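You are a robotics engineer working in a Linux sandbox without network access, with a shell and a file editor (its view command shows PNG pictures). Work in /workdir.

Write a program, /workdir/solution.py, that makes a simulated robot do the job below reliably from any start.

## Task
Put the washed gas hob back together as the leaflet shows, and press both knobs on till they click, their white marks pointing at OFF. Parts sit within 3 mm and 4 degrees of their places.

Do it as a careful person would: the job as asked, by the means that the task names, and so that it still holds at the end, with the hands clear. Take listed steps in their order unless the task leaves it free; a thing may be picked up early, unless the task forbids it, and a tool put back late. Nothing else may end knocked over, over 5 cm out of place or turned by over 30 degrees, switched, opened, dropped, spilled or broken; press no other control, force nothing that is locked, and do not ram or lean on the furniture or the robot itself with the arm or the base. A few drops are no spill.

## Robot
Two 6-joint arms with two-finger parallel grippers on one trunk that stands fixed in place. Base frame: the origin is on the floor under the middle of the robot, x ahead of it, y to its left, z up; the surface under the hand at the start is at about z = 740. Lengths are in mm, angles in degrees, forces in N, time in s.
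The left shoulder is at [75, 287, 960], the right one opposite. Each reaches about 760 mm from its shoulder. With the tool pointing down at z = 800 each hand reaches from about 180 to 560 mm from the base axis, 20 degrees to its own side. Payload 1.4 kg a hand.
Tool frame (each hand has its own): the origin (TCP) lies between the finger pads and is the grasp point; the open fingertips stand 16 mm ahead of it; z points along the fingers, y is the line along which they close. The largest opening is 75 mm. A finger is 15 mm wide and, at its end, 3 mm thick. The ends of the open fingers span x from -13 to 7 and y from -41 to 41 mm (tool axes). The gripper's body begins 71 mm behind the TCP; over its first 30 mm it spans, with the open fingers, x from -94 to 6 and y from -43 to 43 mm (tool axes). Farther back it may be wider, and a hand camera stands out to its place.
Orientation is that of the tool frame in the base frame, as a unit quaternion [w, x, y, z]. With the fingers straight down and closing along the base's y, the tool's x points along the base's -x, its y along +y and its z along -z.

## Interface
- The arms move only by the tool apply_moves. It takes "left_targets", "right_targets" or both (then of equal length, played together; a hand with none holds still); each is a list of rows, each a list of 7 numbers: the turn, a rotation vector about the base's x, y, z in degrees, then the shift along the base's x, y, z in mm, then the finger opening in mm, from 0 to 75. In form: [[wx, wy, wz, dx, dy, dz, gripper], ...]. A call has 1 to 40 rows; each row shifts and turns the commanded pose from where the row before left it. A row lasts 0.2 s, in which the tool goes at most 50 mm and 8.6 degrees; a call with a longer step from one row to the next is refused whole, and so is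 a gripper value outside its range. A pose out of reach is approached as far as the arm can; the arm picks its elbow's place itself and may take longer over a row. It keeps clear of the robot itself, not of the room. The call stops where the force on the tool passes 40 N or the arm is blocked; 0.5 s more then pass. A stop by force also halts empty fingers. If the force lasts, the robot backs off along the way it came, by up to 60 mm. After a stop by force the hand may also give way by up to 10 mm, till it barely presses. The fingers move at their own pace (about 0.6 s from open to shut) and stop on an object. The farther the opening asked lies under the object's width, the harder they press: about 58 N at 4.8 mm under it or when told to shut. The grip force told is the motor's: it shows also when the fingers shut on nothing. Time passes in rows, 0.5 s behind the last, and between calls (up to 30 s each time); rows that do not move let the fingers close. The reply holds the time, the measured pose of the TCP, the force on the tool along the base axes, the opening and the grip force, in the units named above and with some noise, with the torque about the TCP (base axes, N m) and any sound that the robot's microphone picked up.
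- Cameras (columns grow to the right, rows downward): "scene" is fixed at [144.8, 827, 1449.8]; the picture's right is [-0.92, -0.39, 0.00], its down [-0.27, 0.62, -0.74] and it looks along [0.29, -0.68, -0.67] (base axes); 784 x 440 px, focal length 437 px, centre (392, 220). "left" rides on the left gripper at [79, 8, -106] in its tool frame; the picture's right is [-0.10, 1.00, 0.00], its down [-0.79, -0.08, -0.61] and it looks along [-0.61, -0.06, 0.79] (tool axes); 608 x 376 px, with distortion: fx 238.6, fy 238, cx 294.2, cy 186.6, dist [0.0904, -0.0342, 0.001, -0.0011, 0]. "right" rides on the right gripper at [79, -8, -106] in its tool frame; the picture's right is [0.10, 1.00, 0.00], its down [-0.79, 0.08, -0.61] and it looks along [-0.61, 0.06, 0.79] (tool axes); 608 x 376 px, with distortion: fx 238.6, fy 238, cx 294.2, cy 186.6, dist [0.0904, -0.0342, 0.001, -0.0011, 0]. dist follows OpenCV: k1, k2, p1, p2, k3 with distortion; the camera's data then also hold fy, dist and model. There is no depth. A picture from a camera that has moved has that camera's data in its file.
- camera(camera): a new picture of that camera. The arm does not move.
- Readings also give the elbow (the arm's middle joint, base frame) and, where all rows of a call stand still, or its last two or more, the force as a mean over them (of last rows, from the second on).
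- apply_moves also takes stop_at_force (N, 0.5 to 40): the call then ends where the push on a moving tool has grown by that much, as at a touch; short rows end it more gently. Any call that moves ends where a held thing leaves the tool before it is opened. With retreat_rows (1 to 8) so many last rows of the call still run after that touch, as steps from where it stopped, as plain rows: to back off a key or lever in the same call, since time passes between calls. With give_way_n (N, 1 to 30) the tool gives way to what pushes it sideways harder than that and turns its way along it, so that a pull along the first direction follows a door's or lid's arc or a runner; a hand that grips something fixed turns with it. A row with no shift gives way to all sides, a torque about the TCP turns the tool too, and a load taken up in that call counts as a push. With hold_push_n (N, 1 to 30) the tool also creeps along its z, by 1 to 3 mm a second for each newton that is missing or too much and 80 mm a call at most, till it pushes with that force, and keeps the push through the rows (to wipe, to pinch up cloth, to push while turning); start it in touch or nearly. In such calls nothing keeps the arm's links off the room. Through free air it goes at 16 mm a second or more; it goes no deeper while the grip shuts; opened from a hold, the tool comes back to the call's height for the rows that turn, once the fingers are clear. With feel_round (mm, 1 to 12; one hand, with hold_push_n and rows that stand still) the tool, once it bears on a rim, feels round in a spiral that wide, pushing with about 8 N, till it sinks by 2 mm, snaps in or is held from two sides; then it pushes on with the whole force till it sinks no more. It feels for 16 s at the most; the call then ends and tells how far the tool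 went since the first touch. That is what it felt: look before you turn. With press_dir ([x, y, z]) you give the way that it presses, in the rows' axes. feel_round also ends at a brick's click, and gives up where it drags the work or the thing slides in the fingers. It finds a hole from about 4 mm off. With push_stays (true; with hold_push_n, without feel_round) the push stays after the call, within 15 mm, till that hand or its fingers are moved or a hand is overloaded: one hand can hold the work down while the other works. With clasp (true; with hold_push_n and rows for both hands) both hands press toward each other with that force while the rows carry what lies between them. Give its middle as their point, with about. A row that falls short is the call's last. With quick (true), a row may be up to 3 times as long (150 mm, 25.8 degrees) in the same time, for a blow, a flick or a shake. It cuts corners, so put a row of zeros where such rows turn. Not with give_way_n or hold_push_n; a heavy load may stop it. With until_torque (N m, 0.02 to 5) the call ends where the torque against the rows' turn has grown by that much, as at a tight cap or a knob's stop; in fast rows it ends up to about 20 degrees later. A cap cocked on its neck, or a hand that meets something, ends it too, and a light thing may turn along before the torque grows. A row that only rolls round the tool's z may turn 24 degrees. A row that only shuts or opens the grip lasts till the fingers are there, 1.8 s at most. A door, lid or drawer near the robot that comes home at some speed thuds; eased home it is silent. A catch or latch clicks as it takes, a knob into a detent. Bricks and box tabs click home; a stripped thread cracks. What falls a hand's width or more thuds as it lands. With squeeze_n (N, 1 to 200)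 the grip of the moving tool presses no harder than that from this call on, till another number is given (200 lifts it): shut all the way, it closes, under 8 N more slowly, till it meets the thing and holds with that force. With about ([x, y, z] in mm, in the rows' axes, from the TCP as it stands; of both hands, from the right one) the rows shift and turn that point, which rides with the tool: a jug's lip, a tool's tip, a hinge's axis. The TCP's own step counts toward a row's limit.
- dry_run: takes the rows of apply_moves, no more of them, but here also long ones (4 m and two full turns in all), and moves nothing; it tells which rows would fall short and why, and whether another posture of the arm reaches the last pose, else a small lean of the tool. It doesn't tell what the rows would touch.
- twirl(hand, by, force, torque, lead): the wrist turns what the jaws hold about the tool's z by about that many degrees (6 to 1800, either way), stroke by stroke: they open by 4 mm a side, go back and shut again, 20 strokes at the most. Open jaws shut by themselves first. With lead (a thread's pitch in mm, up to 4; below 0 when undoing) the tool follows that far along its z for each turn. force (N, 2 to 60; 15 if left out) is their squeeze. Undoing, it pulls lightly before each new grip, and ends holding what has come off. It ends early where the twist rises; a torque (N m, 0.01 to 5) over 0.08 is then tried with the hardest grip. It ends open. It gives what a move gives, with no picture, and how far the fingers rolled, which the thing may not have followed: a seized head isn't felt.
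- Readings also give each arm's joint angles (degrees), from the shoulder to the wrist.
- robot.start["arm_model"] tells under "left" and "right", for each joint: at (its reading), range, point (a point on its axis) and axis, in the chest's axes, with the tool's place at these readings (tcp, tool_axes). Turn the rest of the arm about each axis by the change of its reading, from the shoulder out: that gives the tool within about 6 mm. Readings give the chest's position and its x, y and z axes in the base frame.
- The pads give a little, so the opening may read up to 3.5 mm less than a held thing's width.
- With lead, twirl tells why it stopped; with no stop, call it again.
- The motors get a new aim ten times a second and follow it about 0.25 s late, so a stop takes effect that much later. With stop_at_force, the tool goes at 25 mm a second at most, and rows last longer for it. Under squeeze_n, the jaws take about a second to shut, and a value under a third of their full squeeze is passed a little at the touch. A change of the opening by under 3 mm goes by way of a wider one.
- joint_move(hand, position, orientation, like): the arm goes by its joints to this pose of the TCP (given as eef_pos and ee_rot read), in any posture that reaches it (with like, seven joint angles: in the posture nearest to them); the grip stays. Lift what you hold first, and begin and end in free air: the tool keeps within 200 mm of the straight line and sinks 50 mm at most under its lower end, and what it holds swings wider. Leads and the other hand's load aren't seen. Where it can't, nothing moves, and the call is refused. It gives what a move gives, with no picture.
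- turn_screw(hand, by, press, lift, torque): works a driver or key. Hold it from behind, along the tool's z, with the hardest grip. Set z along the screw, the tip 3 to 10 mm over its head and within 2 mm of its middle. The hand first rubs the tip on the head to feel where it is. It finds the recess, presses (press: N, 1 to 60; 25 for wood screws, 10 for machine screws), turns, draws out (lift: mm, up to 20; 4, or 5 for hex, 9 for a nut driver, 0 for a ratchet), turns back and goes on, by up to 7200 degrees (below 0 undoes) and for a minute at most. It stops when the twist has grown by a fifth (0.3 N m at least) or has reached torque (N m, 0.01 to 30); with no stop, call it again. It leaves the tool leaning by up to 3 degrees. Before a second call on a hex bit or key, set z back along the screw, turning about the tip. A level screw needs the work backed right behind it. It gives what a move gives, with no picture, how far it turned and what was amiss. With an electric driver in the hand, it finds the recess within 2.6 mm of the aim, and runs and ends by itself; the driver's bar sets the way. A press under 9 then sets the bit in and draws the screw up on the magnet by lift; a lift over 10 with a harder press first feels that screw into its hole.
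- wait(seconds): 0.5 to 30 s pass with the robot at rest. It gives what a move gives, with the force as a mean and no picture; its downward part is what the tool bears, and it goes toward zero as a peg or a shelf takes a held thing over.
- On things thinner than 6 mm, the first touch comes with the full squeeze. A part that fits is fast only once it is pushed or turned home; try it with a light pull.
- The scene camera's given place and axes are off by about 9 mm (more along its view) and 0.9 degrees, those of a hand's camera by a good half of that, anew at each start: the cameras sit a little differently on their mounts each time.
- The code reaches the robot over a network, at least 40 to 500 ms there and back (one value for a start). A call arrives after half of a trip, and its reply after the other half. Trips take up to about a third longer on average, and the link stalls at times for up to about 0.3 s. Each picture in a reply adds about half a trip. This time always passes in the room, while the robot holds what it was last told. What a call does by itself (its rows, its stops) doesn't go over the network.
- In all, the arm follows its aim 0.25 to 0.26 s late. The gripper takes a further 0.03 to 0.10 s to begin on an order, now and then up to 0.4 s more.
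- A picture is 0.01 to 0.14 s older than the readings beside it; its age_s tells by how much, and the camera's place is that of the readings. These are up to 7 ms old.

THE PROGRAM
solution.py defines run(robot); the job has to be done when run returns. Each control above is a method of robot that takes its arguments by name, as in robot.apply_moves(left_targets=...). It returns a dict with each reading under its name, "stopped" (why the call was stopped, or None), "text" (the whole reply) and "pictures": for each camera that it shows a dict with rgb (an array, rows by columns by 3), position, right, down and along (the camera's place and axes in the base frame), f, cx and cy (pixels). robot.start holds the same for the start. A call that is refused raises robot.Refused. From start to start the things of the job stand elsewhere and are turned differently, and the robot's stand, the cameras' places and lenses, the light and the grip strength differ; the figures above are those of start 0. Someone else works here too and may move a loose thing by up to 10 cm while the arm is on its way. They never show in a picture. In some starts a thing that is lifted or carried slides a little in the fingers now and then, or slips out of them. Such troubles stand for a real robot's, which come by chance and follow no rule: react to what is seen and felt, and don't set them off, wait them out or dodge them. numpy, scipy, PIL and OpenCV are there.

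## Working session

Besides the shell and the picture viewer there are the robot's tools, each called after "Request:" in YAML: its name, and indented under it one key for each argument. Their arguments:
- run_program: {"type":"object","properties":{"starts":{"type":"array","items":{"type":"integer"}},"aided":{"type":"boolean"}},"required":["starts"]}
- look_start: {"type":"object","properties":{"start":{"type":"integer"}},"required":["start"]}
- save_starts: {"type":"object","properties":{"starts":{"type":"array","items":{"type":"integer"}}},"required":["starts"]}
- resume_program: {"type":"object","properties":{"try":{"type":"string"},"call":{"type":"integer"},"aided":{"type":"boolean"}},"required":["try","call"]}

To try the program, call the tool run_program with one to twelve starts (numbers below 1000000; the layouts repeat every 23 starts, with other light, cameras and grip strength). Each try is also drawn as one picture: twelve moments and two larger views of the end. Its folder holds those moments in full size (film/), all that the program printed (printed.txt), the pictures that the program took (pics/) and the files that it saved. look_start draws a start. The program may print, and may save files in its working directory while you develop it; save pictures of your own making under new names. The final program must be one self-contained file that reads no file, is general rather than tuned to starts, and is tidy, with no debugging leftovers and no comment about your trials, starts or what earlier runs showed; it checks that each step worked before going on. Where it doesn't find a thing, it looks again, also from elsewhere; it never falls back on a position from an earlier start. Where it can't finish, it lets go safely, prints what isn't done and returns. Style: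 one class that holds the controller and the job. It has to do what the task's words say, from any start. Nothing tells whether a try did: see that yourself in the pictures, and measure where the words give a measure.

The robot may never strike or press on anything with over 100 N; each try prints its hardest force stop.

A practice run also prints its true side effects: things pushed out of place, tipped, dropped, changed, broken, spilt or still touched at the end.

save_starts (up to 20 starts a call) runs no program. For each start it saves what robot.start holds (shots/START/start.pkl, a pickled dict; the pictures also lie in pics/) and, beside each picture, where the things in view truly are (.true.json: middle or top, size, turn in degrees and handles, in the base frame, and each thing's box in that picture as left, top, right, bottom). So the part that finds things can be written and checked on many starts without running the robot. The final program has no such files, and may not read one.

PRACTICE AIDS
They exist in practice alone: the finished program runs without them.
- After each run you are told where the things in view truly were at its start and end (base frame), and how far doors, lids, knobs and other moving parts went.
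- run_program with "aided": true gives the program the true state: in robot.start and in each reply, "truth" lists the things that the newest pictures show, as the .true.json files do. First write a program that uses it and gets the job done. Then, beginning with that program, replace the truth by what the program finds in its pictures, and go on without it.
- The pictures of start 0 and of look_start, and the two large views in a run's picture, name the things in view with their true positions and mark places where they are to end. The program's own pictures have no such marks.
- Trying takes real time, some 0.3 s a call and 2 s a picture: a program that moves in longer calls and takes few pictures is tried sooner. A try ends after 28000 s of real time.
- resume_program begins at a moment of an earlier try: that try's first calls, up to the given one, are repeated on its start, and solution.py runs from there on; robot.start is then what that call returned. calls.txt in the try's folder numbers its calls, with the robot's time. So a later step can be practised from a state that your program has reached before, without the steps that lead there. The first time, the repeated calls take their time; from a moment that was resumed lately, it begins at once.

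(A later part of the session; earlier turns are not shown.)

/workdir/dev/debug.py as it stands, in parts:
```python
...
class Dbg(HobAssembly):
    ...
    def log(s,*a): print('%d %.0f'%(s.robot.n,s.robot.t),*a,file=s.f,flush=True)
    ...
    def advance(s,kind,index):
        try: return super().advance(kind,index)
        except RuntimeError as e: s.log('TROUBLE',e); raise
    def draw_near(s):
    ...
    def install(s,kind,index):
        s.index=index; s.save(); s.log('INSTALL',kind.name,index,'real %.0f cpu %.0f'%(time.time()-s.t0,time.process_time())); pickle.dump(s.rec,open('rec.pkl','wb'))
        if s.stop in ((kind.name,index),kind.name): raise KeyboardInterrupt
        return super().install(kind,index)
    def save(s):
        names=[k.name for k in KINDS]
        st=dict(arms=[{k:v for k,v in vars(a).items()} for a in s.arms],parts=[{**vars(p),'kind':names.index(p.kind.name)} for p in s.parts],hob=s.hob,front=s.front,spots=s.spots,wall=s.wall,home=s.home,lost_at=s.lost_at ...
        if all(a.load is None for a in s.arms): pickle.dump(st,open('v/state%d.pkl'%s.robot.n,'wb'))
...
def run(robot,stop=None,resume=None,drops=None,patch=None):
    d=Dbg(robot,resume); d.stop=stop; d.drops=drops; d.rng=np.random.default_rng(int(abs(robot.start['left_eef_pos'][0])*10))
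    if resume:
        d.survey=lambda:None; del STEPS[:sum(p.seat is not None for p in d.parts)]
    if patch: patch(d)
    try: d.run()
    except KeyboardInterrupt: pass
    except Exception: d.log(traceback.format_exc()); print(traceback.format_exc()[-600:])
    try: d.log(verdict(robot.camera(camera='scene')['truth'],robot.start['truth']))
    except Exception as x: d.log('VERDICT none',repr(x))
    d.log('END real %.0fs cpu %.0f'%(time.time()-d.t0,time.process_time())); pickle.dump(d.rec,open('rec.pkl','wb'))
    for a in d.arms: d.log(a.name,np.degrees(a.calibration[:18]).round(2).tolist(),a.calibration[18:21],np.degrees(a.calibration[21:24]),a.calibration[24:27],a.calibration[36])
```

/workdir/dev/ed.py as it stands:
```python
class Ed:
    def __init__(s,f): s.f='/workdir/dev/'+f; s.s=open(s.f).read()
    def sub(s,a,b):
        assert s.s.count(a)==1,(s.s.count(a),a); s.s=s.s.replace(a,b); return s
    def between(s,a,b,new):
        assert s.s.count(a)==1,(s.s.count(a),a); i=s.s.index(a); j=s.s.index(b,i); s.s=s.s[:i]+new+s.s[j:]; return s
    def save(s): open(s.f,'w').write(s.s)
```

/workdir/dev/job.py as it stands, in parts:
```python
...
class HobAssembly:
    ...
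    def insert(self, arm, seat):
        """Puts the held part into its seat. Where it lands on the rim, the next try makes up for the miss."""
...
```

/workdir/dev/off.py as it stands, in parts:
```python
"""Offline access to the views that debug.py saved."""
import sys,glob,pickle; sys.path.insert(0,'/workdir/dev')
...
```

```bash
cd /workdir && cut -c1-170 runs/048_start321/log.txt | head -60
cat > /workdir/solution.py <<'F'
import sys; sys.path.insert(0,'/workdir/dev'); import debug
def run(robot): debug.run(robot,drops=(.15,1))
F
```

```text
46 0 INSTALL drip ring 0 real 0 cpu 0
46 0 SEARCH drip ring [564.6  78.4 843.3]
48 147   cross right [ 220.  -382.1 1020. ] err [0.1 0.5 1.7]
50 152   cross left [481.4  70.4 949.7] err [ 0.3  1.4 -2.3]
51 152 look 1 left hob 0.83 519 innov [0.7 -0.2 0.4 | 0.0 0.1 0.1]
52 156   cross left [516.  146.5 949.7] err [-1.2  0.7 -0.9]
53 156 look 2 left hob 0.85 713 innov [-0.7 -0.9 0.1 | 0.0 0.1 -0.1]
54 160   cross left [488.5 113.1 949.7] err [ 1.1  2.  -0.1]
55 160 look 3 left hob 0.84 641 innov [0.2 -0.0 -0.1 | 0.1 -0.1 0.1]
55 160 NEAR drip ring views 1 3 near [564.6  78.4 843.3] truth ([569.0, 101.0, 813.0], 17) cpu 24 found
55 160    CAND q 0.54 [560.8 105.3 813.2] lean 17 
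55 160    CAND q 0.30 [640.  131.9 828.3] lean 46 
55 160    CAND q 0.26 [559.2 107.1 813.3] lean 20 
55 160    CAND q 0.24 [544.9 116.3 827.4] lean 15 
55 160    CAND q 0.23 [542.1 118.2 829.1] lean 16 
55 160    CAND q 0.22 [538.7 120.7 832.9] lean 13 
55 160    CAND q 0.20 [527.5 108.  834.3] lean 13 
55 160    CAND q 0.19 [534.4 105.1 823.9] lean 20 
55 160 PLAN drip ring left lean 17 tilt 20 az -20 cost 0.4 to [559.6  78.3 791. ] [np.int64(6)]
56 187   cross left [538.2  71.8 878.8] err [1.5 3.1 4.6]
57 187 look 4 left hob 0.91 417 innov [0.5 0.5 -0.2 | -0.1 0.1 -0.1]
57 187   examine drip ring q 0.65 share 0.65 n 272 [-0.1 0.1 0.1 | 0.0 0.1 -0.0]
58 190   drive [ -0.6  -7.1 -21.7] err [ 0.3 -2.3  1. ] bias [-0.  -0.1  0.   0.   0.  -0.1]
59 192   drive [ -0.7  -4.2 -20.6] err [-0.2 -2.   1.9] bias [-0.  -0.2  0.3 -0.2  0.  -0.1]
60 192 look 5 left hob 0.94 357 innov [-0.2 0.1 -0.5 | 0.0 -0.1 -0.0]
60 192   examine drip ring q 0.62 share 0.62 n 254 [0.1 -0.1 -0.2 | 0.0 0.0 0.0]
61 195   drive [-0.1  1.3 -2.7] err [-2.4 -3.5 -0.2] bias [ 0.  -0.1  0.1 -0.1  0.  -0.1]
62 195 look 6 left hob 0.94 357 innov [0.1 -1.0 -0.1 | 0.1 -0.0 0.1]
62 195   examine drip ring q 0.63 share 0.63 n 251 [-0.1 0.1 0.2 | -0.0 -0.0 -0.0]
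63 198   drive [2.1 3.1 0.3] err [-0.6 -1.8  0.3] bias [-0.  -0.1  0.2 -0.2  0.  -0.1]
64 198 look 7 left hob 0.94 364 innov [-0.1 0.6 0.2 | -0.1 -0.0 -0.1]
64 198   examine drip ring q 0.62 share 0.62 n 254 [0.3 -0.3 -0.3 | -0.0 0.0 0.0]
65 200   fingers 0 3.8 moved [-0.3  0.4 -2. ]
66 202   drive [-0.4 -0.8 25. ] err [-0.6  1.  -2. ] bias [-0.  -0.1  0.1 -0.1  0.  -0.1]
67 202 look 8 left hob 0.91 352 innov [0.9 -0.1 0.8 | -0.0 0.1 0.0]
67 202   load q 0.86 0.00  [-0.4 0.4 1.9 | 2.4 -0.9 -0.0] 
67 202 PUT drip ring True
68 206   cross left [515.6  44.9 856.4] err [2.8 0.  3.3]
69 206 look 9 left hob 0.86 364 innov [-0.9 -0.2 -0.4 | 0.1 -0.1 -0.0]
69 206   load q 0.79 0.00  [-0.3 0.4 1.9 | 2.5 -1.2 0.0] off [3.3 0.8 48.2 | 0.1 -0.8 0.1]
70 209   drive [ -0.1   2.5 -21.2] err [-0.4 -4.1  2. ] bias [-0.  -0.1  0.4 -0.1  0.  -0.1]
71 209 look 10 left hob 0.89 360 innov [-0.0 -0.1 -0.0 | -0.0 0.0 0.0]
71 209   load q 0.73 0.00  [-0.4 0.3 2.0 | 2.5 -1.2 0.0] off [3.8 -1.2 28.9 | -0.3 -1.3 -0.1]
71 209   trim [-0.7  1.4] None
72 211   drive [-0.6  0.7 -0.1] err [-1.2  2.4 -0.7] bias [-0.  -0.1  0.4 -0.3 -0.1 -0.1]
73 211 look 11 left hob 0.90 369 innov [0.6 -0.2 0.3 | 0.0 0.1 -0.0]
73 211   load q 0.76 0.00  [-0.4 0.3 2.0 | 2.5 -1.2 0.0] off [-0.1 1.0 27.8 | 0.3 -0.5 0.1]
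73 211   trim [ 1.6 -2.3] None
74 214   drive [ 1.2 -2.2  0.3] err [ 1.5 -0.8  0.1] bias [-0.  -0.1  0.4 -0.1 -0.1 -0.1]
75 214 look 12 left hob 0.90 360 innov [0.1 -0.1 0.1 | 0.0 0.0 -0.0]
75 214   load q 0.74 0.00  [-0.4 0.3 2.0 | 2.5 -1.1 -0.0] off [4.1 -0.5 28.1 | -0.1 -1.3 -0.1]
75 214   trim [-1.4  1.1] None
76 216   drive [-1.5  0.6 -0.4] err [-0.7  1.1 -1. ] bias [-0.  -0.1  0.4 -0.1 -0.1 -0.1]
77 216 look 13 left hob 0.91 373 innov [-0.0 0.0 0.0 | 0.0 0.0 -0.0]
77 216   load q 0.77 0.00  [-0.3 0.3 2.0 | 2.5 -1.2 0.0] off [1.2 -0.0 26.5 | 0.0 -0.8 -0.1]
78 219   press [ -1.8   1.9 -22.1] err [ 0.3 -0.6  0.6] bias [-0.  -0.1  0.4 -0.1 -0.1 -0.1] F [ 2.2 -0.5  0.3]
79 221   press [  0.    0.1 -10.8] err [ 0.5 -0.2  5.4] bias [-0.  -0.1  0.4 -0.1 -0.1 -0.1] F [ 1.4 -1.3  2.5]
80 221 look 14 left hob 0.87 375 innov [-0.6 -0.4 -1.2 | -0.0 -0.1 0.1]
80 221   load q 0.63 0.66  [-0.4 0.3 2.0 | 2.6 -1.1 -0.0] off [-0.4 -0.3 0.7 | 0.3 -0.3 -0.1]
82 226   fingers 17.5 17.8 moved [-0.  -0.2 -0.7]
```

```bash
cd /workdir/dev && PYTHONPATH=. python3 - <<'E'
from ed import Ed
e=Ed('debug.py')
e.sub("""        try: return super().advance(kind,index)
        except RuntimeError as e: s.log('TROUBLE',e); raise""","""        s.legs+=1
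        if s.legs>8: raise KeyboardInterrupt
        s.save()
        try: return super().advance(kind,index)
        except RuntimeError as e: s.log('TROUBLE',e); raise""")
e.sub("s.index=index; s.save();","s.index=index; s.legs=0; s.save();")
e.sub("    d=Dbg(robot,resume);","    cv2.setNumThreads(1); job.print=lambda *a:None\n    d=Dbg(robot,resume);")
e.save()
E
cat > /workdir/dev/sm <<'E'
#!/bin/sh
# summary of a dev run
grep -E "DROP|NEAR|CAND|RIGHTING|PLAN|TROUBLE|SEATED.*False|VERDICT|END|Error|heard" /workdir/runs/$1/log.txt | grep -vE "${2:-zzzz}" | sed 's/np.int64//g; s/np.float64//g' | cut -c1-${3:-170}
E
chmod +x /workdir/dev/sm
```

```text
(no output)
```

Request:
run_program:
  starts: [322,323,324,325,326,327,328,329]
  aided: true

```text
start 322: the program ran to its end; ended at 701 s after 268 calls; force stops 0; side effects: none; picture: runs/049_start322/film.png
truly, at the start (base frame, mm): gas hob middle [491.0, 98.0, 776.0], turned -89.0 degrees; drip ring middle [371.0, 455.0, 748.0], turned -127.0 degrees; large burner crown middle [322.0, -153.0, 749.0], turned -89.0 degrees; large burner cap middle [318.0, 145.0, 748.0], turned -85.0 degrees; pan support middle [560.0, 410.0, 765.0], turned -84.0 degrees; knob bezel middle [396.0, 337.0, 744.0], turned -94.0 degrees; drip ring middle [317.0, -355.0, 748.0], turned -88.0 degrees; small burner crown middle [298.0, 319.0, 749.0], turned -93.0 degrees; small burner cap middle [306.0, -29.0, 748.0], turned -57.0 degrees; pan support middle [491.0, -197.0, 765.0], turned 102.0 degrees; knob bezel middle [266.0, 42.0, 744.0], turned 105.0 degrees; hob knob middle [245.0, 154.0, 755.0], turned -159.0 degrees; hob knob middle [344.0, -244.0, 755.0], turned -16.0 degrees
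truly, at the end (base frame, mm): gas hob middle [491.0, 98.0, 776.0], turned -89.0 degrees; drip ring middle [525.0, 191.0, 798.0], turned -172.0 degrees; large burner crown middle [524.0, 191.0, 811.0], turned -77.0 degrees; large burner cap middle [314.0, 152.0, 748.0], turned -88.0 degrees; pan support middle [560.0, 410.0, 765.0], turned -84.0 degrees; knob bezel middle [396.0, 337.0, 744.0], turned -94.0 degrees; drip ring middle [526.0, 6.0, 798.0], turned -37.0 degrees; small burner crown middle [341.0, 79.0, 749.0], turned 34.0 degrees; small burner cap middle [306.0, -29.0, 748.0], turned -57.0 degrees; pan support middle [491.0, -197.0, 765.0], turned 102.0 degrees; knob bezel middle [266.0, 42.0, 744.0], turned 105.0 degrees; hob knob middle [344.0, -244.0, 755.0], turned -16.0 degrees; leaflet middle [738.0, 92.0, 873.0], turned -89.0 degrees

start 323: the program ran to its end; ended at 667 s after 284 calls; force stops 0; side effects: none; picture: runs/049_start323/film.png
truly, at the start (base frame, mm): gas hob middle [615.0, -40.0, 776.0], turned -90.0 degrees; drip ring middle [502.0, 332.0, 748.0], turned 124.0 degrees; large burner crown middle [454.0, -301.0, 749.0], turned -87.0 degrees; large burner cap middle [415.0, 124.0, 748.0], turned -103.0 degrees; pan support middle [682.0, 289.0, 765.0], turned -86.0 degrees; knob bezel middle [452.0, 44.0, 744.0], turned -98.0 degrees; drip ring middle [532.0, -424.0, 748.0], turned -154.0 degrees; small burner crown middle [471.0, 207.0, 749.0], turned -41.0 degrees; small burner cap middle [405.0, -175.0, 748.0], turned -85.0 degrees; pan support middle [755.0, -386.0, 765.0], turned 138.0 degrees; knob bezel middle [443.0, -111.0, 744.0], turned -106.0 degrees; hob knob middle [441.0, -29.0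, 755.0], turned 88.0 degrees; hob knob middle [556.0, -313.0, 755.0], turned 22.0 degrees
truly, at the end (base frame, mm): gas hob middle [615.0, -40.0, 776.0], turned -90.0 degrees; drip ring middle [651.0, 53.0, 798.0], turned 118.0 degrees; large burner crown middle [649.0, 53.0, 811.0], turned -77.0 degrees; large burner cap middle [649.0, 54.0, 822.0], turned -93.0 degrees; pan support middle [682.0, 289.0, 765.0], turned -86.0 degrees; knob bezel middle [452.0, 44.0, 744.0], turned -98.0 degrees; drip ring middle [648.0, -133.0, 798.0], turned -113.0 degrees; small burner crown middle [649.0, -133.0, 811.0], turned -54.0 degrees; small burner cap middle [405.0, -175.0, 748.0], turned -85.0 degrees; pan support middle [755.0, -386.0, 765.0], turned 138.0 degrees; knob bezel middle [443.0, -111.0, 744.0], turned -106.0 degrees; hob knob middle [441.0, -29.0, 755.0], turned 88.0 degrees; hob knob middle [555.0, -314.0, 755.0], turned 20.0 degrees

start 324: the program ran to its end; ended at 1189 s after 381 calls; force stops 0; side effects: gh cap large on the floor; picture: runs/049_start324/film.png
truly, at the start (base frame, mm): gas hob middle [580.0, -61.0, 776.0], turned -89.0 degrees; drip ring middle [429.0, 377.0, 748.0], turned -168.0 degrees; large burner crown middle [335.0, -291.0, 749.0], turned -42.0 degrees; large burner cap middle [429.0, 237.0, 748.0], turned 15.0 degrees; pan support middle [697.0, 281.0, 765.0], turned 169.0 degrees; knob bezel middle [386.0, -195.0, 744.0], turned 145.0 degrees; drip ring middle [417.0, -448.0, 748.0], turned -77.0 degrees; small burner crown middle [368.0, 85.0, 749.0], turned 146.0 degrees; small burner cap middle [450.0, -299.0, 748.0], turned -94.0 degrees; pan support middle [689.0, -358.0, 765.0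], turned -100.0 degrees; knob bezel middle [369.0, -119.0, 744.0], turned -27.0 degrees; hob knob middle [414.0, -18.0, 755.0], turned -155.0 degrees; hob knob middle [558.0, -449.0, 755.0], turned 67.0 degrees; colander middle [280.0, 780.0, 953.0], turned 110.0 degrees; potato middle [580.0, 740.0, 937.0], turned 90.0 degrees
truly, at the end (base frame, mm): gas hob middle [580.0, -61.0, 776.0], turned -89.0 degrees; drip ring middle [613.0, 32.0, 798.0], turned 158.0 degrees; large burner crown middle [612.0, 33.0, 811.0], turned -31.0 degrees; pan support middle [697.0, 281.0, 765.0], turned 169.0 degrees; knob bezel middle [386.0, -195.0, 744.0], turned 145.0 degrees; drip ring middle [616.0, -153.0, 798.0], turned 16.0 degrees; small burner crown middle [616.0, -154.0, 811.0], turned 151.0 degrees; small burner cap middle [450.0, -299.0, 748.0], turned -94.0 degrees; pan support middle [690.0, -358.0, 765.0], turned -100.0 degrees; hob knob middle [558.0, -449.0, 755.0], turned 67.0 degrees; leaflet middle [836.0, -41.0, 873.0], turned -93.0 degrees; colander middle [280.0, 780.0, 953.0], turned 110.0 degrees

start 325: the program ran to its end; ended at 1162 s after 449 calls; force stops 0; side effects: none; picture: runs/049_start325/film.png
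truly, at the start (base frame, mm): gas hob middle [492.0, 12.0, 776.0], turned -95.0 degrees; drip ring middle [441.0, 365.0, 748.0], turned -48.0 degrees; large burner crown middle [267.0, -249.0, 749.0], turned -94.0 degrees; large burner cap middle [275.0, 190.0, 748.0], turned -79.0 degrees; pan support middle [632.0, 351.0, 765.0], turned 159.0 degrees; knob bezel middle [291.0, 15.0, 744.0], turned -83.0 degrees; drip ring middle [301.0, -388.0, 748.0], turned 165.0 degrees; small burner crown middle [303.0, 304.0, 749.0], turned 151.0 degrees; small burner cap middle [264.0, -162.0, 748.0], turned -105.0 degrees; pan support middle [502.0, -358.0, 765.0], turned -121.0 degrees; knob bezel middle [303.0, -51.0, 744.0], turned -105.0 degrees; hob knob middle [280.0, 89.0, 755.0], turned 78.0 degrees; hob knob middle [342.0, -278.0, 755.0], turned -45.0 degrees
truly, at the end (base frame, mm): gas hob middle [492.0, 12.0, 776.0], turned -95.0 degrees; drip ring middle [535.0, 101.0, 798.0], turned -72.0 degrees; large burner crown middle [534.0, 101.0, 811.0], turned -20.0 degrees; large burner cap middle [533.0, 101.0, 822.0], turned 53.0 degrees; pan support middle [632.0, 351.0, 765.0], turned 159.0 degrees; knob bezel middle [291.0, 15.0, 744.0], turned -83.0 degrees; drip ring middle [518.0, -83.0, 798.0], turned -81.0 degrees; small burner crown middle [518.0, -84.0, 811.0], turned 111.0 degrees; small burner cap middle [518.0, -85.0, 822.0], turned -140.0 degrees; pan support middle [502.0, -358.0, 765.0], turned -121.0 degrees; knob bezel middle [303.0, -51.0, 744.0], turned -105.0 degrees; hob knob middle [280.0, 89.0, 755.0], turned 78.0 degrees; hob knob middle [342.0, -278.0, 755.0], turned -45.0 degrees

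start 326: the program ran to its end; ended at 862 s after 344 calls; force stops 0; side effects: none; picture: runs/049_start326/film.png
truly, at the start (base frame, mm): gas hob middle [487.0, -27.0, 776.0], turned -88.0 degrees; drip ring middle [289.0, 371.0, 748.0], turned 140.0 degrees; large burner crown middle [267.0, -293.0, 749.0], turned 83.0 degrees; large burner cap middle [309.0, 136.0, 748.0], turned -176.0 degrees; pan support middle [515.0, 276.0, 765.0], turned 103.0 degrees; knob bezel middle [312.0, 29.0, 744.0], turned -115.0 degrees; drip ring middle [328.0, -409.0, 748.0], turned -178.0 degrees; small burner crown middle [321.0, 243.0, 749.0], turned 56.0 degrees; small burner cap middle [283.0, -215.0, 748.0], turned -80.0 degrees; pan support middle [499.0, -381.0, 765.0], turned -164.0 degrees; knob bezel middle [298.0, -102.0, 744.0], turned -58.0 degrees; hob knob middle [298.0, -35.0, 755.0], turned 96.0 degrees; hob knob middle [358.0, -297.0, 755.0], turned -51.0 degrees
truly, at the end (base frame, mm): gas hob middle [487.0, -27.0, 776.0], turned -88.0 degrees; drip ring middle [517.0, 68.0, 798.0], turned 72.0 degrees; large burner crown middle [517.0, 68.0, 811.0], turned 117.0 degrees; large burner cap middle [515.0, 88.0, 829.0], turned 173.0 degrees; pan support middle [515.0, 276.0, 765.0], turned 103.0 degrees; knob bezel middle [312.0, 29.0, 744.0], turned -115.0 degrees; drip ring middle [524.0, -117.0, 798.0], turned 152.0 degrees; small burner crown middle [523.0, -119.0, 811.0], turned -97.0 degrees; small burner cap middle [283.0, -215.0, 748.0], turned -80.0 degrees; pan support middle [499.0, -381.0, 765.0], turned -164.0 degrees; knob bezel middle [298.0, -102.0, 744.0], turned -58.0 degrees; hob knob middle [298.0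, -35.0, 755.0], turned 96.0 degrees; hob knob middle [358.0, -297.0, 755.0], turned -51.0 degrees; pot of basil middle [-60.0, 720.0, 1000.0], turned 90.0 degrees; colander middle [180.0, 780.0, 953.0], turned 110.0 degrees

start 327: the program ran to its end; ended at 621 s after 265 calls; force stops 0; side effects: none; picture: runs/049_start327/film.png
truly, at the start (base frame, mm): gas hob middle [593.0, 79.0, 776.0], turned -90.0 degrees; drip ring middle [383.0, 423.0, 748.0], turned -48.0 degrees; large burner crown middle [512.0, -177.0, 749.0], turned -162.0 degrees; large burner cap middle [411.0, 250.0, 748.0], turned 169.0 degrees; pan support middle [685.0, 441.0, 765.0], turned 147.0 degrees; knob bezel middle [383.0, 169.0, 744.0], turned -68.0 degrees; drip ring middle [389.0, -336.0, 748.0], turned 50.0 degrees; small burner crown middle [510.0, 354.0, 749.0], turned 174.0 degrees; small burner cap middle [378.0, -142.0, 748.0], turned -94.0 degrees; pan support middle [648.0, -272.0, 765.0], turned 172.0 degrees; knob bezel middle [422.0, 17.0, 744.0], turned -68.0 degrees; hob knob middle [371.0, -45.0, 755.0], turned -4.0 degrees; hob knob middle [515.0, -300.0, 755.0], turned 0.0 degrees
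truly, at the end (base frame, mm): gas hob middle [593.0, 79.0, 776.0], turned -90.0 degrees; drip ring middle [628.0, 172.0, 798.0], turned -84.0 degrees; large burner crown middle [627.0, 172.0, 811.0], turned -163.0 degrees; large burner cap middle [626.0, 172.0, 822.0], turned 160.0 degrees; pan support middle [685.0, 441.0, 765.0], turned 147.0 degrees; knob bezel middle [383.0, 169.0, 744.0], turned -68.0 degrees; drip ring middle [628.0, -15.0, 798.0], turned 123.0 degrees; small burner crown middle [627.0, -14.0, 811.0], turned 170.0 degrees; small burner cap middle [378.0, -142.0, 748.0], turned -94.0 degrees; pan support middle [648.0, -272.0, 765.0], turned 172.0 degrees; knob bezel middle [422.0, 17.0, 744.0], turned -68.0 degrees; hob knob middle [371.0, -45.0, 755.0], turned -4.0 degrees; hob knob middle [515.0, -300.0, 755.0], turned 0.0 degrees

start 328: the program ran to its end; ended at 1338 s after 553 calls; force stops 0; side effects: gh dish large on the floor; picture: runs/049_start328/film.png
truly, at the start (base frame, mm): gas hob middle [548.0, 27.0, 776.0], turned -87.0 degrees; drip ring middle [384.0, 406.0, 748.0], turned -160.0 degrees; large burner crown middle [380.0, -248.0, 749.0], turned -88.0 degrees; large burner cap middle [351.0, 160.0, 748.0], turned -93.0 degrees; pan support middle [609.0, 336.0, 765.0], turned 118.0 degrees; knob bezel middle [374.0, 60.0, 744.0], turned 173.0 degrees; drip ring middle [398.0, -408.0, 748.0], turned 105.0 degrees; small burner crown middle [331.0, 279.0, 749.0], turned 64.0 degrees; small burner cap middle [376.0, -73.0, 748.0], turned -90.0 degrees; pan support middle [602.0, -322.0, 765.0], turned -28.0 degrees; knob bezel middle [334.0, -142.0, 744.0], turned 97.0 degrees; hob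 knob middle [303.0, -57.0, 755.0], turned 121.0 degrees; hob knob middle [451.0, -218.0, 755.0], turned -167.0 degrees
truly, at the end (base frame, mm): gas hob middle [548.0, 27.0, 776.0], turned -87.0 degrees; drip ring middle [543.0, 248.0, 8.0], turned 123.0 degrees; large burner crown middle [553.0, 266.0, 749.0], turned 72.0 degrees; large burner cap middle [317.0, 244.0, 748.0], turned -110.0 degrees; pan support middle [579.0, 409.0, 765.0], turned 119.0 degrees; knob bezel middle [374.0, 60.0, 744.0], turned 173.0 degrees; drip ring middle [587.0, -64.0, 798.0], turned 163.0 degrees; small burner crown middle [587.0, -64.0, 811.0], turned -2.0 degrees; small burner cap middle [376.0, -73.0, 748.0], turned -90.0 degrees; pan support middle [602.0, -322.0, 765.0], turned -28.0 degrees; knob bezel middle [334.0, -142.0, 744.0], turned 97.0 degrees; hob knob middle [303.0, -57.0, 755.0], turned 121.0 degrees; hob knob middle [451.0, -218.0, 755.0], turned -167.0 degrees

start 329: the program ran to its end; ended at 1340 s after 504 calls; force stops 0; side effects: none; picture: runs/049_start329/film.png
truly, at the start (base frame, mm): gas hob middle [451.0, -33.0, 776.0], turned -92.0 degrees; drip ring middle [291.0, 373.0, 748.0], turned 109.0 degrees; large burner crown middle [240.0, -131.0, 749.0], turned -7.0 degrees; large burner cap middle [205.0, 179.0, 748.0], turned 93.0 degrees; pan support middle [536.0, 303.0, 765.0], turned 111.0 degrees; knob bezel middle [252.0, -44.0, 744.0], turned 93.0 degrees; drip ring middle [302.0, -469.0, 748.0], turned -124.0 degrees; small burner crown middle [307.0, 245.0, 749.0], turned 110.0 degrees; small burner cap middle [206.0, -244.0, 748.0], turned -6.0 degrees; pan support middle [587.0, -381.0,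 765.0], turned -70.0 degrees; knob bezel middle [272.0, 106.0, 744.0], turned 65.0 degrees; hob knob middle [201.0, 48.0, 755.0], turned -32.0 degrees; hob knob middle [385.0, -275.0, 755.0], turned -109.0 degrees; leaflet middle [694.0, -56.0, 873.0], turned -91.0 degrees
truly, at the end (base frame, mm): gas hob middle [451.0, -33.0, 776.0], turned -92.0 degrees; drip ring middle [488.0, 59.0, 798.0], turned 54.0 degrees; large burner crown middle [488.0, 59.0, 811.0], turned -20.0 degrees; large burner cap middle [488.0, 60.0, 822.0], turned 59.0 degrees; pan support middle [536.0, 303.0, 765.0], turned 111.0 degrees; knob bezel middle [252.0, -44.0, 744.0], turned 93.0 degrees; drip ring middle [482.0, -125.0, 798.0], turned -62.0 degrees; small burner crown middle [482.0, -126.0, 811.0], turned 158.0 degrees; small burner cap middle [276.0, -179.0, 748.0], turned 122.0 degrees; pan support middle [587.0, -381.0, 765.0], turned -70.0 degrees; knob bezel middle [272.0, 106.0, 744.0], turned 65.0 degrees; hob knob middle [201.0, 48.0, 755.0], turned -32.0 degrees; hob knob middle [385.0, -275.0, 755.0], turned -109.0 degrees; potato middle [430.0, 740.0, 937.0], turned 90.0 degrees
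```

```bash
cd /workdir; for s in 322 323 324 325; do echo == $s; dev/sm 049_start$s "CAND|PLAN|VERDICT|on purpose" 190 | sed 's/ burner//g; s/views/v/; s/near \[[^]]*\]//'; tail -12 runs/049_start$s/log.txt | grep -A8 Traceback; done
```

```text
== 322
41 134 DROP drip ring 0.33 [384.7 445.  851.3]
42 136   REPLY ['heard: thud']
51 155 NEAR drip ring v 18 20  truth ([380.0, 445.0, 748.0], 0) cpu 11 found
86 236 DROP drip ring 0.58 [ 488.5 -180.3  867.2]
96 254 NEAR drip ring v 34 36  truth ([484.0, -181.0, 798.0], 0) cpu 13 found
123 328 TROUBLE the large crown is not where it was
133 357 NEAR large crown v 47 49  truth ([291.0, -238.0, 749.0], 0) cpu 12 found
144 401 DROP large crown 0.53 [466.4 -64.6 847.9]
156 432 NEAR large crown v 53 55  truth ([432.0, -80.0, 799.0], 0) cpu 12 found
189 512 DROP small crown 0.23 [302.3 315.2 847.1]
190 513   REPLY ['heard: thud']
199 535 NEAR small crown v 68 70  truth ([248.0, 314.0, 749.0], 180) cpu 14 found
199 535 RIGHTING to lean 92
232 614 NEAR small crown v 81 83  truth ([341.0, 79.0, 749.0], 180) cpu 11 found
232 614 RIGHTING to lean 71
255 672 TROUBLE the right hand does not come to rest at the small crown
257 676 TROUBLE no grasp brings the small crown to its place
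259 681 TROUBLE no grasp brings the small crown to its place
261 686 TROUBLE no grasp brings the small crown to its place
263 691 TROUBLE no grasp brings the small crown to its place
265 695 TROUBLE no grasp brings the small crown to its place
267 700 END real 806s cpu 143
== 323
41 127 DROP drip ring 0.85 [634.2  51.7 849.1]
51 143 NEAR drip ring v 18 20  truth ([650.0, 52.0, 798.0], 0) cpu 9 found
84 211 DROP drip ring 0.55 [ 591.6 -305.2  851.3]
94 229 NEAR drip ring v 33 35  truth ([611.0, -305.0, 763.0], 17) cpu 11 found
154 344 DROP large crown 0.22 [513.7 -38.2 843.2]
165 372 NEAR large crown v 59 61  truth ([528.0, -39.0, 799.0], 0) cpu 12 found
197 456 DROP small crown 0.57 [584.1  34.7 850.3]
208 485 NEAR small crown v 73 75  truth ([586.0, 31.0, 803.0], 22) cpu 11 found
259 592 DROP large cap 0.99 [634.9  48.6 848.9]
269 609 NEAR large cap v 97 99  truth ([649.0, 54.0, 822.0], 0) cpu 26 found
269 609 TROUBLE no grasp brings the large cap to its place
271 639 TROUBLE no grasp brings the large cap to its place
273 643 TROUBLE no grasp brings the large cap to its place
275 648 TROUBLE no grasp brings the large cap to its place
277 652 TROUBLE no grasp brings the large cap to its place
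279 657 TROUBLE no grasp brings the large cap to its place
281 662 TROUBLE no grasp brings the large cap to its place
283 667 END real 762s cpu 138
== 324
43 146 DROP drip ring 0.80 [628.7  61.1 851.8]
53 167 NEAR drip ring v 19 21  truth ([615.0, 61.0, 813.0], 17) cpu 38 found
88 269 DROP drip ring 0.24 [ 436.4 -445.1  848.1]
89 270   REPLY ['heard: thud']
98 288 NEAR drip ring v 35 37  truth ([413.0, -446.0, 748.0], 0) cpu 8 found
139 391 DROP large crown 0.83 [625.8  24.9 852.2]
150 413 NEAR large crown v 53 55  truth ([607.0, 18.0, 819.0], 0) cpu 10 found
193 513 DROP small crown 0.95 [ 634.2 -145.9  841.3]
203 532 NEAR small crown v 73 75  truth ([615.0, -154.0, 811.0], 0) cpu 9 found
240 619 DROP large cap 0.24 [439.5 240.8 853.3]
241 620   REPLY ['heard: thud']
250 640 NEAR large cap v 90 92  truth ([395.0, 235.0, 748.0], 180) cpu 12 found
250 640 RIGHTING to lean 89
273 710 NEAR large cap v 98 100  truth ([404.0, 431.0, 748.0], 180) cpu 12 found
273 710 RIGHTING to lean 88
281 737   REPLY ['heard: thud, thud']
281 737 TROUBLE the fingers closed to 0.0 mm on the large cap
289 754 NEAR large cap v 104 106  truth ([590.0, 528.0, 8.0], 180) cpu 54 missing
312 884 TROUBLE the right hand is held up on its way
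316 894 TROUBLE the large cap is not where it was
324 912 NEAR large cap v 117 119  truth ([590.0, 528.0, 8.0], 180) cpu 53 missing
344 1031 TROUBLE the large cap is not where it was
352 1049 NEAR large cap v 129 131  truth ([590.0, 528.0, 8.0], 180) cpu 54 missing
374 1172 TROUBLE the right hand is held up on its way
378 1184 TROUBLE the large cap is not where it was
380 1189 END real 1471s cpu 582
== 325
41 129 DROP drip ring 0.42 [467.  323.  843.6]
42 130   REPLY ['heard: thud']
51 147 NEAR drip ring v 18 20  truth ([476.0, 329.0, 748.0], 0) cpu 12 found
86 222 DROP drip ring 0.26 [ 289.3 -389.9  837.8]
87 223   REPLY ['heard: thud']
96 240 NEAR drip ring v 34 36  truth ([303.0, -387.0, 748.0], 0) cpu 11 found
139 333 DROP large crown 0.15 [ 261.  -251.8  842.5]
140 334   REPLY ['heard: thud']
151 364 NEAR large crown v 53 55  truth ([270.0, -250.0, 749.0], 0) cpu 13 found
196 472 DROP small crown 0.51 [436.3 169.7 857. ]
208 502 NEAR small crown v 73 75  truth ([444.0, 174.0, 799.0], 0) cpu 12 found
243 572 DROP large cap 0.35 [287.7 183.5 867.9]
244 574   REPLY ['heard: thud']
253 593 NEAR large cap v 90 92  truth ([245.0, 294.0, 748.0], 180) cpu 59 found
253 593 RIGHTING to lean 90
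282 698 NEAR large cap v 99 101  truth ([426.0, 0.0, 801.0], 172) cpu 10 found
282 698 RIGHTING to lean 90
307 762 NEAR large cap v 108 110  truth ([291.0, 271.0, 748.0], 180) cpu 12 found
307 762 RIGHTING to lean 90
338 851 NEAR large cap v 118 120  truth ([423.0, 6.0, 798.0], 180) cpu 10 found
338 851 RIGHTING to lean 82
365 920 NEAR large cap v 128 130  truth ([318.0, 346.0, 748.0], 0) cpu 12 found
365 920 RIGHTING to lean 89
367 940 TROUBLE the large cap is not where it was
375 959 NEAR large cap v 132 134  truth ([272.0, 385.0, 748.0], 0) cpu 12 found
406 1039 DROP small cap 0.94 [506.4 -85.8 858.1]
416 1057 NEAR small cap v 146 148  truth ([518.0, -85.0, 822.0], 0) cpu 25 found
428 1102 TROUBLE the fingers closed to 0.0 mm on the small cap
436 1119 NEAR small cap v 154 156  truth ([518.0, -85.0, 822.0], 0) cpu 11 found
436 1119 TROUBLE no grasp brings the small cap to its place
438 1135 TROUBLE no grasp brings the small cap to its place
440 1140 TROUBLE no grasp brings the small cap to its place
442 1145 TROUBLE no grasp brings the small cap to its place
444 1151 TROUBLE no grasp brings the small cap to its place
446 1156 TROUBLE no grasp brings the small cap to its place
448 1162 END real 1292s cpu 291
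```

```bash
cd /workdir && for s in 326 327 328 329; do echo == $s; dev/sm 049_start$s "CAND|PLAN|VERDICT|on purpose|thud'" 190 | sed 's/ burner//g; s/views/v/; s/near \[[^]]*\]//' | uniq -f2; tail -12 runs/049_start$s/log.txt | grep -A8 Traceback; done
```

```text
== 326
41 131 DROP drip ring 0.92 [524.4  60.7 849.9]
51 149 NEAR drip ring v 18 20  truth ([517.0, 66.0, 798.0], 0) cpu 10 found
86 219 DROP drip ring 0.52 [ 443.  -330.8  864.8]
96 237 NEAR drip ring v 34 36  truth ([422.0, -329.0, 774.0], 32) cpu 13 found
132 324 DROP large crown 0.96 [526.5  57.  839.4]
142 343 NEAR large crown v 50 52  truth ([517.0, 68.0, 811.0], 0) cpu 10 found
187 430 DROP small crown 0.81 [ 530.1 -106.9  848.2]
197 447 NEAR small crown v 71 73  truth ([524.0, -87.0, 811.0], 54) cpu 28 found
197 447 RIGHTING to lean 38
224 532 NEAR small crown v 81 83  truth ([271.0, -294.0, 749.0], 180) cpu 14 found
224 532 RIGHTING to lean 89
227 560 TROUBLE the left arm was stopped: left hand out of reach, approached as far as the arm can
230 565 RIGHTING to lean 92
231 567 TROUBLE the left arm was stopped: left hand out of reach, approached as far as the arm can
234 572 RIGHTING to lean 87
261 639 NEAR small crown v 90 92  truth ([388.0, -42.0, 812.0], 90) cpu 7 found
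261 639 RIGHTING to lean 30
284 695 NEAR small crown v 98 100  truth ([392.0, -34.0, 799.0], 0) cpu 10 found
316 764 DROP large cap 1.00 [525.2  56.5 850.9]
326 781 NEAR large cap v 113 115  truth ([515.0, 88.0, 829.0], 0) cpu 26 found
326 781 TROUBLE no grasp brings the large cap to its place
342 862 END real 936s cpu 196
== 327
41 126 DROP drip ring 0.60 [548.9 297.9 856.1]
51 144 NEAR drip ring v 18 20  truth ([569.0, 308.0, 775.0], 32) cpu 11 found
82 216 DROP drip ring 0.94 [620.7 -18.1 848.4]
92 233 NEAR drip ring v 32 34  truth ([626.0, -14.0, 798.0], 0) cpu 10 found
150 360 DROP large crown 0.73 [608.3 158.5 850.2]
160 376 NEAR large crown v 55 57  truth ([618.0, 160.0, 819.0], 0) cpu 9 found
193 434 DROP small crown 0.33 [524.6 326.1 851.3]
203 452 NEAR small crown v 71 73  truth ([534.0, 330.0, 749.0], 0) cpu 14 found
238 527 DROP large cap 0.94 [619.4 168.3 852.2]
248 543 NEAR large cap v 88 90  truth ([626.0, 172.0, 822.0], 0) cpu 26 found
248 543 TROUBLE no grasp brings the large cap to its place
264 621 END real 736s cpu 140
== 328
41 132 DROP drip ring 0.73 [566.2 170.8 846.8]
51 151 NEAR drip ring v 18 20  truth ([567.0, 172.0, 811.0], 15) cpu 11 found
84 224 DROP drip ring 0.88 [584.3 -63.3 850.6]
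94 241 NEAR drip ring v 33 35  truth ([586.0, -65.0, 798.0], 0) cpu 9 found
134 324 DROP large crown 0.23 [ 385.9 -245.4  836.5]
146 354 NEAR large crown v 51 53  truth ([382.0, -250.0, 749.0], 0) cpu 13 found
185 455 DROP small crown 0.74 [566.8  -5.4 846.2]
195 471 NEAR small crown v 68 70  truth ([551.0, 45.0, 799.0], 180) cpu 12 found
195 471 RIGHTING to lean 84
217 518 TROUBLE the right hand does not come to rest at the small crown
231 545 RIGHTING to lean 85
253 580 TROUBLE the right hand does not come to rest at the small crown
255 584 RIGHTING to lean 85
278 629 TROUBLE the left hand does not come to rest at the small crown
281 633 RIGHTING to lean 84
316 709 NEAR small crown v 112 114  truth ([395.0, 385.0, 749.0], 0) cpu 13 found
358 791 DROP large cap 0.34 [358.6 162.7 861.6]
368 810 NEAR large cap v 132 134  truth ([358.0, 162.0, 748.0], 0) cpu 14 found
368 810 RIGHTING to lean 83
397 895 NEAR large cap v 142 144  truth ([402.0, -263.0, 748.0], 180) cpu 13 found
397 895 RIGHTING to lean 89
420 961 NEAR large cap v 150 152  truth ([354.0, -213.0, 748.0], 180) cpu 14 found
420 961 RIGHTING to lean 90
449 1043 NEAR large cap v 160 162  truth ([313.0, 238.0, 748.0], 180) cpu 13 found
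449 1043 RIGHTING to lean 90
480 1128 NEAR large cap v 171 173  truth ([381.0, -214.0, 748.0], 180) cpu 13 found
480 1128 RIGHTING to lean 89
493 1171 TROUBLE the left arm was stopped: stopped in row 11 (left hand): the held thing left the tool; the commanded pose is now the measured one
504 1200 NEAR large cap v 178 180  truth ([385.0, -221.0, 748.0], 180) cpu 14 found
504 1200 RIGHTING to lean 88
527 1266 NEAR large cap v 186 188  truth ([357.0, -216.0, 748.0], 180) cpu 14 found
527 1266 RIGHTING to lean 90
552 1338 END real 1442s cpu 246
== 329
41 137 DROP drip ring 0.74 [481.8 117.4 854.9]
51 158 NEAR drip ring v 18 20  truth ([484.0, 140.0, 798.0], 0) cpu 13 found
84 237 DROP drip ring 0.66 [ 473.3 -248.6  845.4]
94 255 NEAR drip ring v 33 35  truth ([469.0, -261.0, 775.0], 33) cpu 12 found
119 323 TROUBLE the large crown is not where it was
128 352 NEAR large crown v 45 47  truth ([201.0, -179.0, 749.0], 0) cpu 13 found
132 373 TROUBLE the right arm was stopped: right hand out of reach, approached as far as the arm can
168 452 DROP large crown 0.88 [493.   60.6 845.5]
178 472 NEAR large crown v 61 63  truth ([486.0, 60.0, 811.0], 0) cpu 11 found
213 553 DROP small crown 0.24 [318.4 243.6 848.8]
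225 584 NEAR small crown v 77 79  truth ([275.0, 183.0, 749.0], 180) cpu 15 found
225 584 RIGHTING to lean 83
251 667 NEAR small crown v 85 87  truth ([299.0, -476.0, 762.0], 90) cpu 11 found
251 667 RIGHTING to lean 72
273 726 NEAR small crown v 93 95  truth ([316.0, -445.0, 749.0], 0) cpu 12 found
305 807 DROP large cap 0.58 [383.6 116.9 909.7]
315 830 NEAR large cap v 108 110  truth ([407.0, 80.0, 798.0], 180) cpu 10 found
315 830 RIGHTING to lean 83
322 852 TROUBLE the large cap is not where it was
330 870 NEAR large cap v 114 116  truth ([407.0, 80.0, 798.0], 180) cpu 11 found
330 870 RIGHTING to lean 84
356 948 NEAR large cap v 123 125  truth ([258.0, -488.0, 748.0], 180) cpu 12 found
356 948 RIGHTING to lean 89
381 1020 NEAR large cap v 132 134  truth ([287.0, -513.0, 748.0], 180) cpu 13 found
381 1020 RIGHTING to lean 83
408 1094 NEAR large cap v 142 144  truth ([258.0, -507.0, 748.0], 180) cpu 12 found
408 1094 RIGHTING to lean 83
435 1168 NEAR large cap v 152 154  truth ([279.0, -515.0, 748.0], 180) cpu 13 found
435 1168 RIGHTING to lean 83
463 1245 NEAR large cap v 162 164  truth ([329.0, -439.0, 748.0], 0) cpu 13 found
493 1321 DROP small cap 0.37 [ 247.1 -240.6  887.6]
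500 1334 TROUBLE the right arm was stopped: right hand out of reach, approached as far as the arm can
503 1339 END real 1345s cpu 259
```

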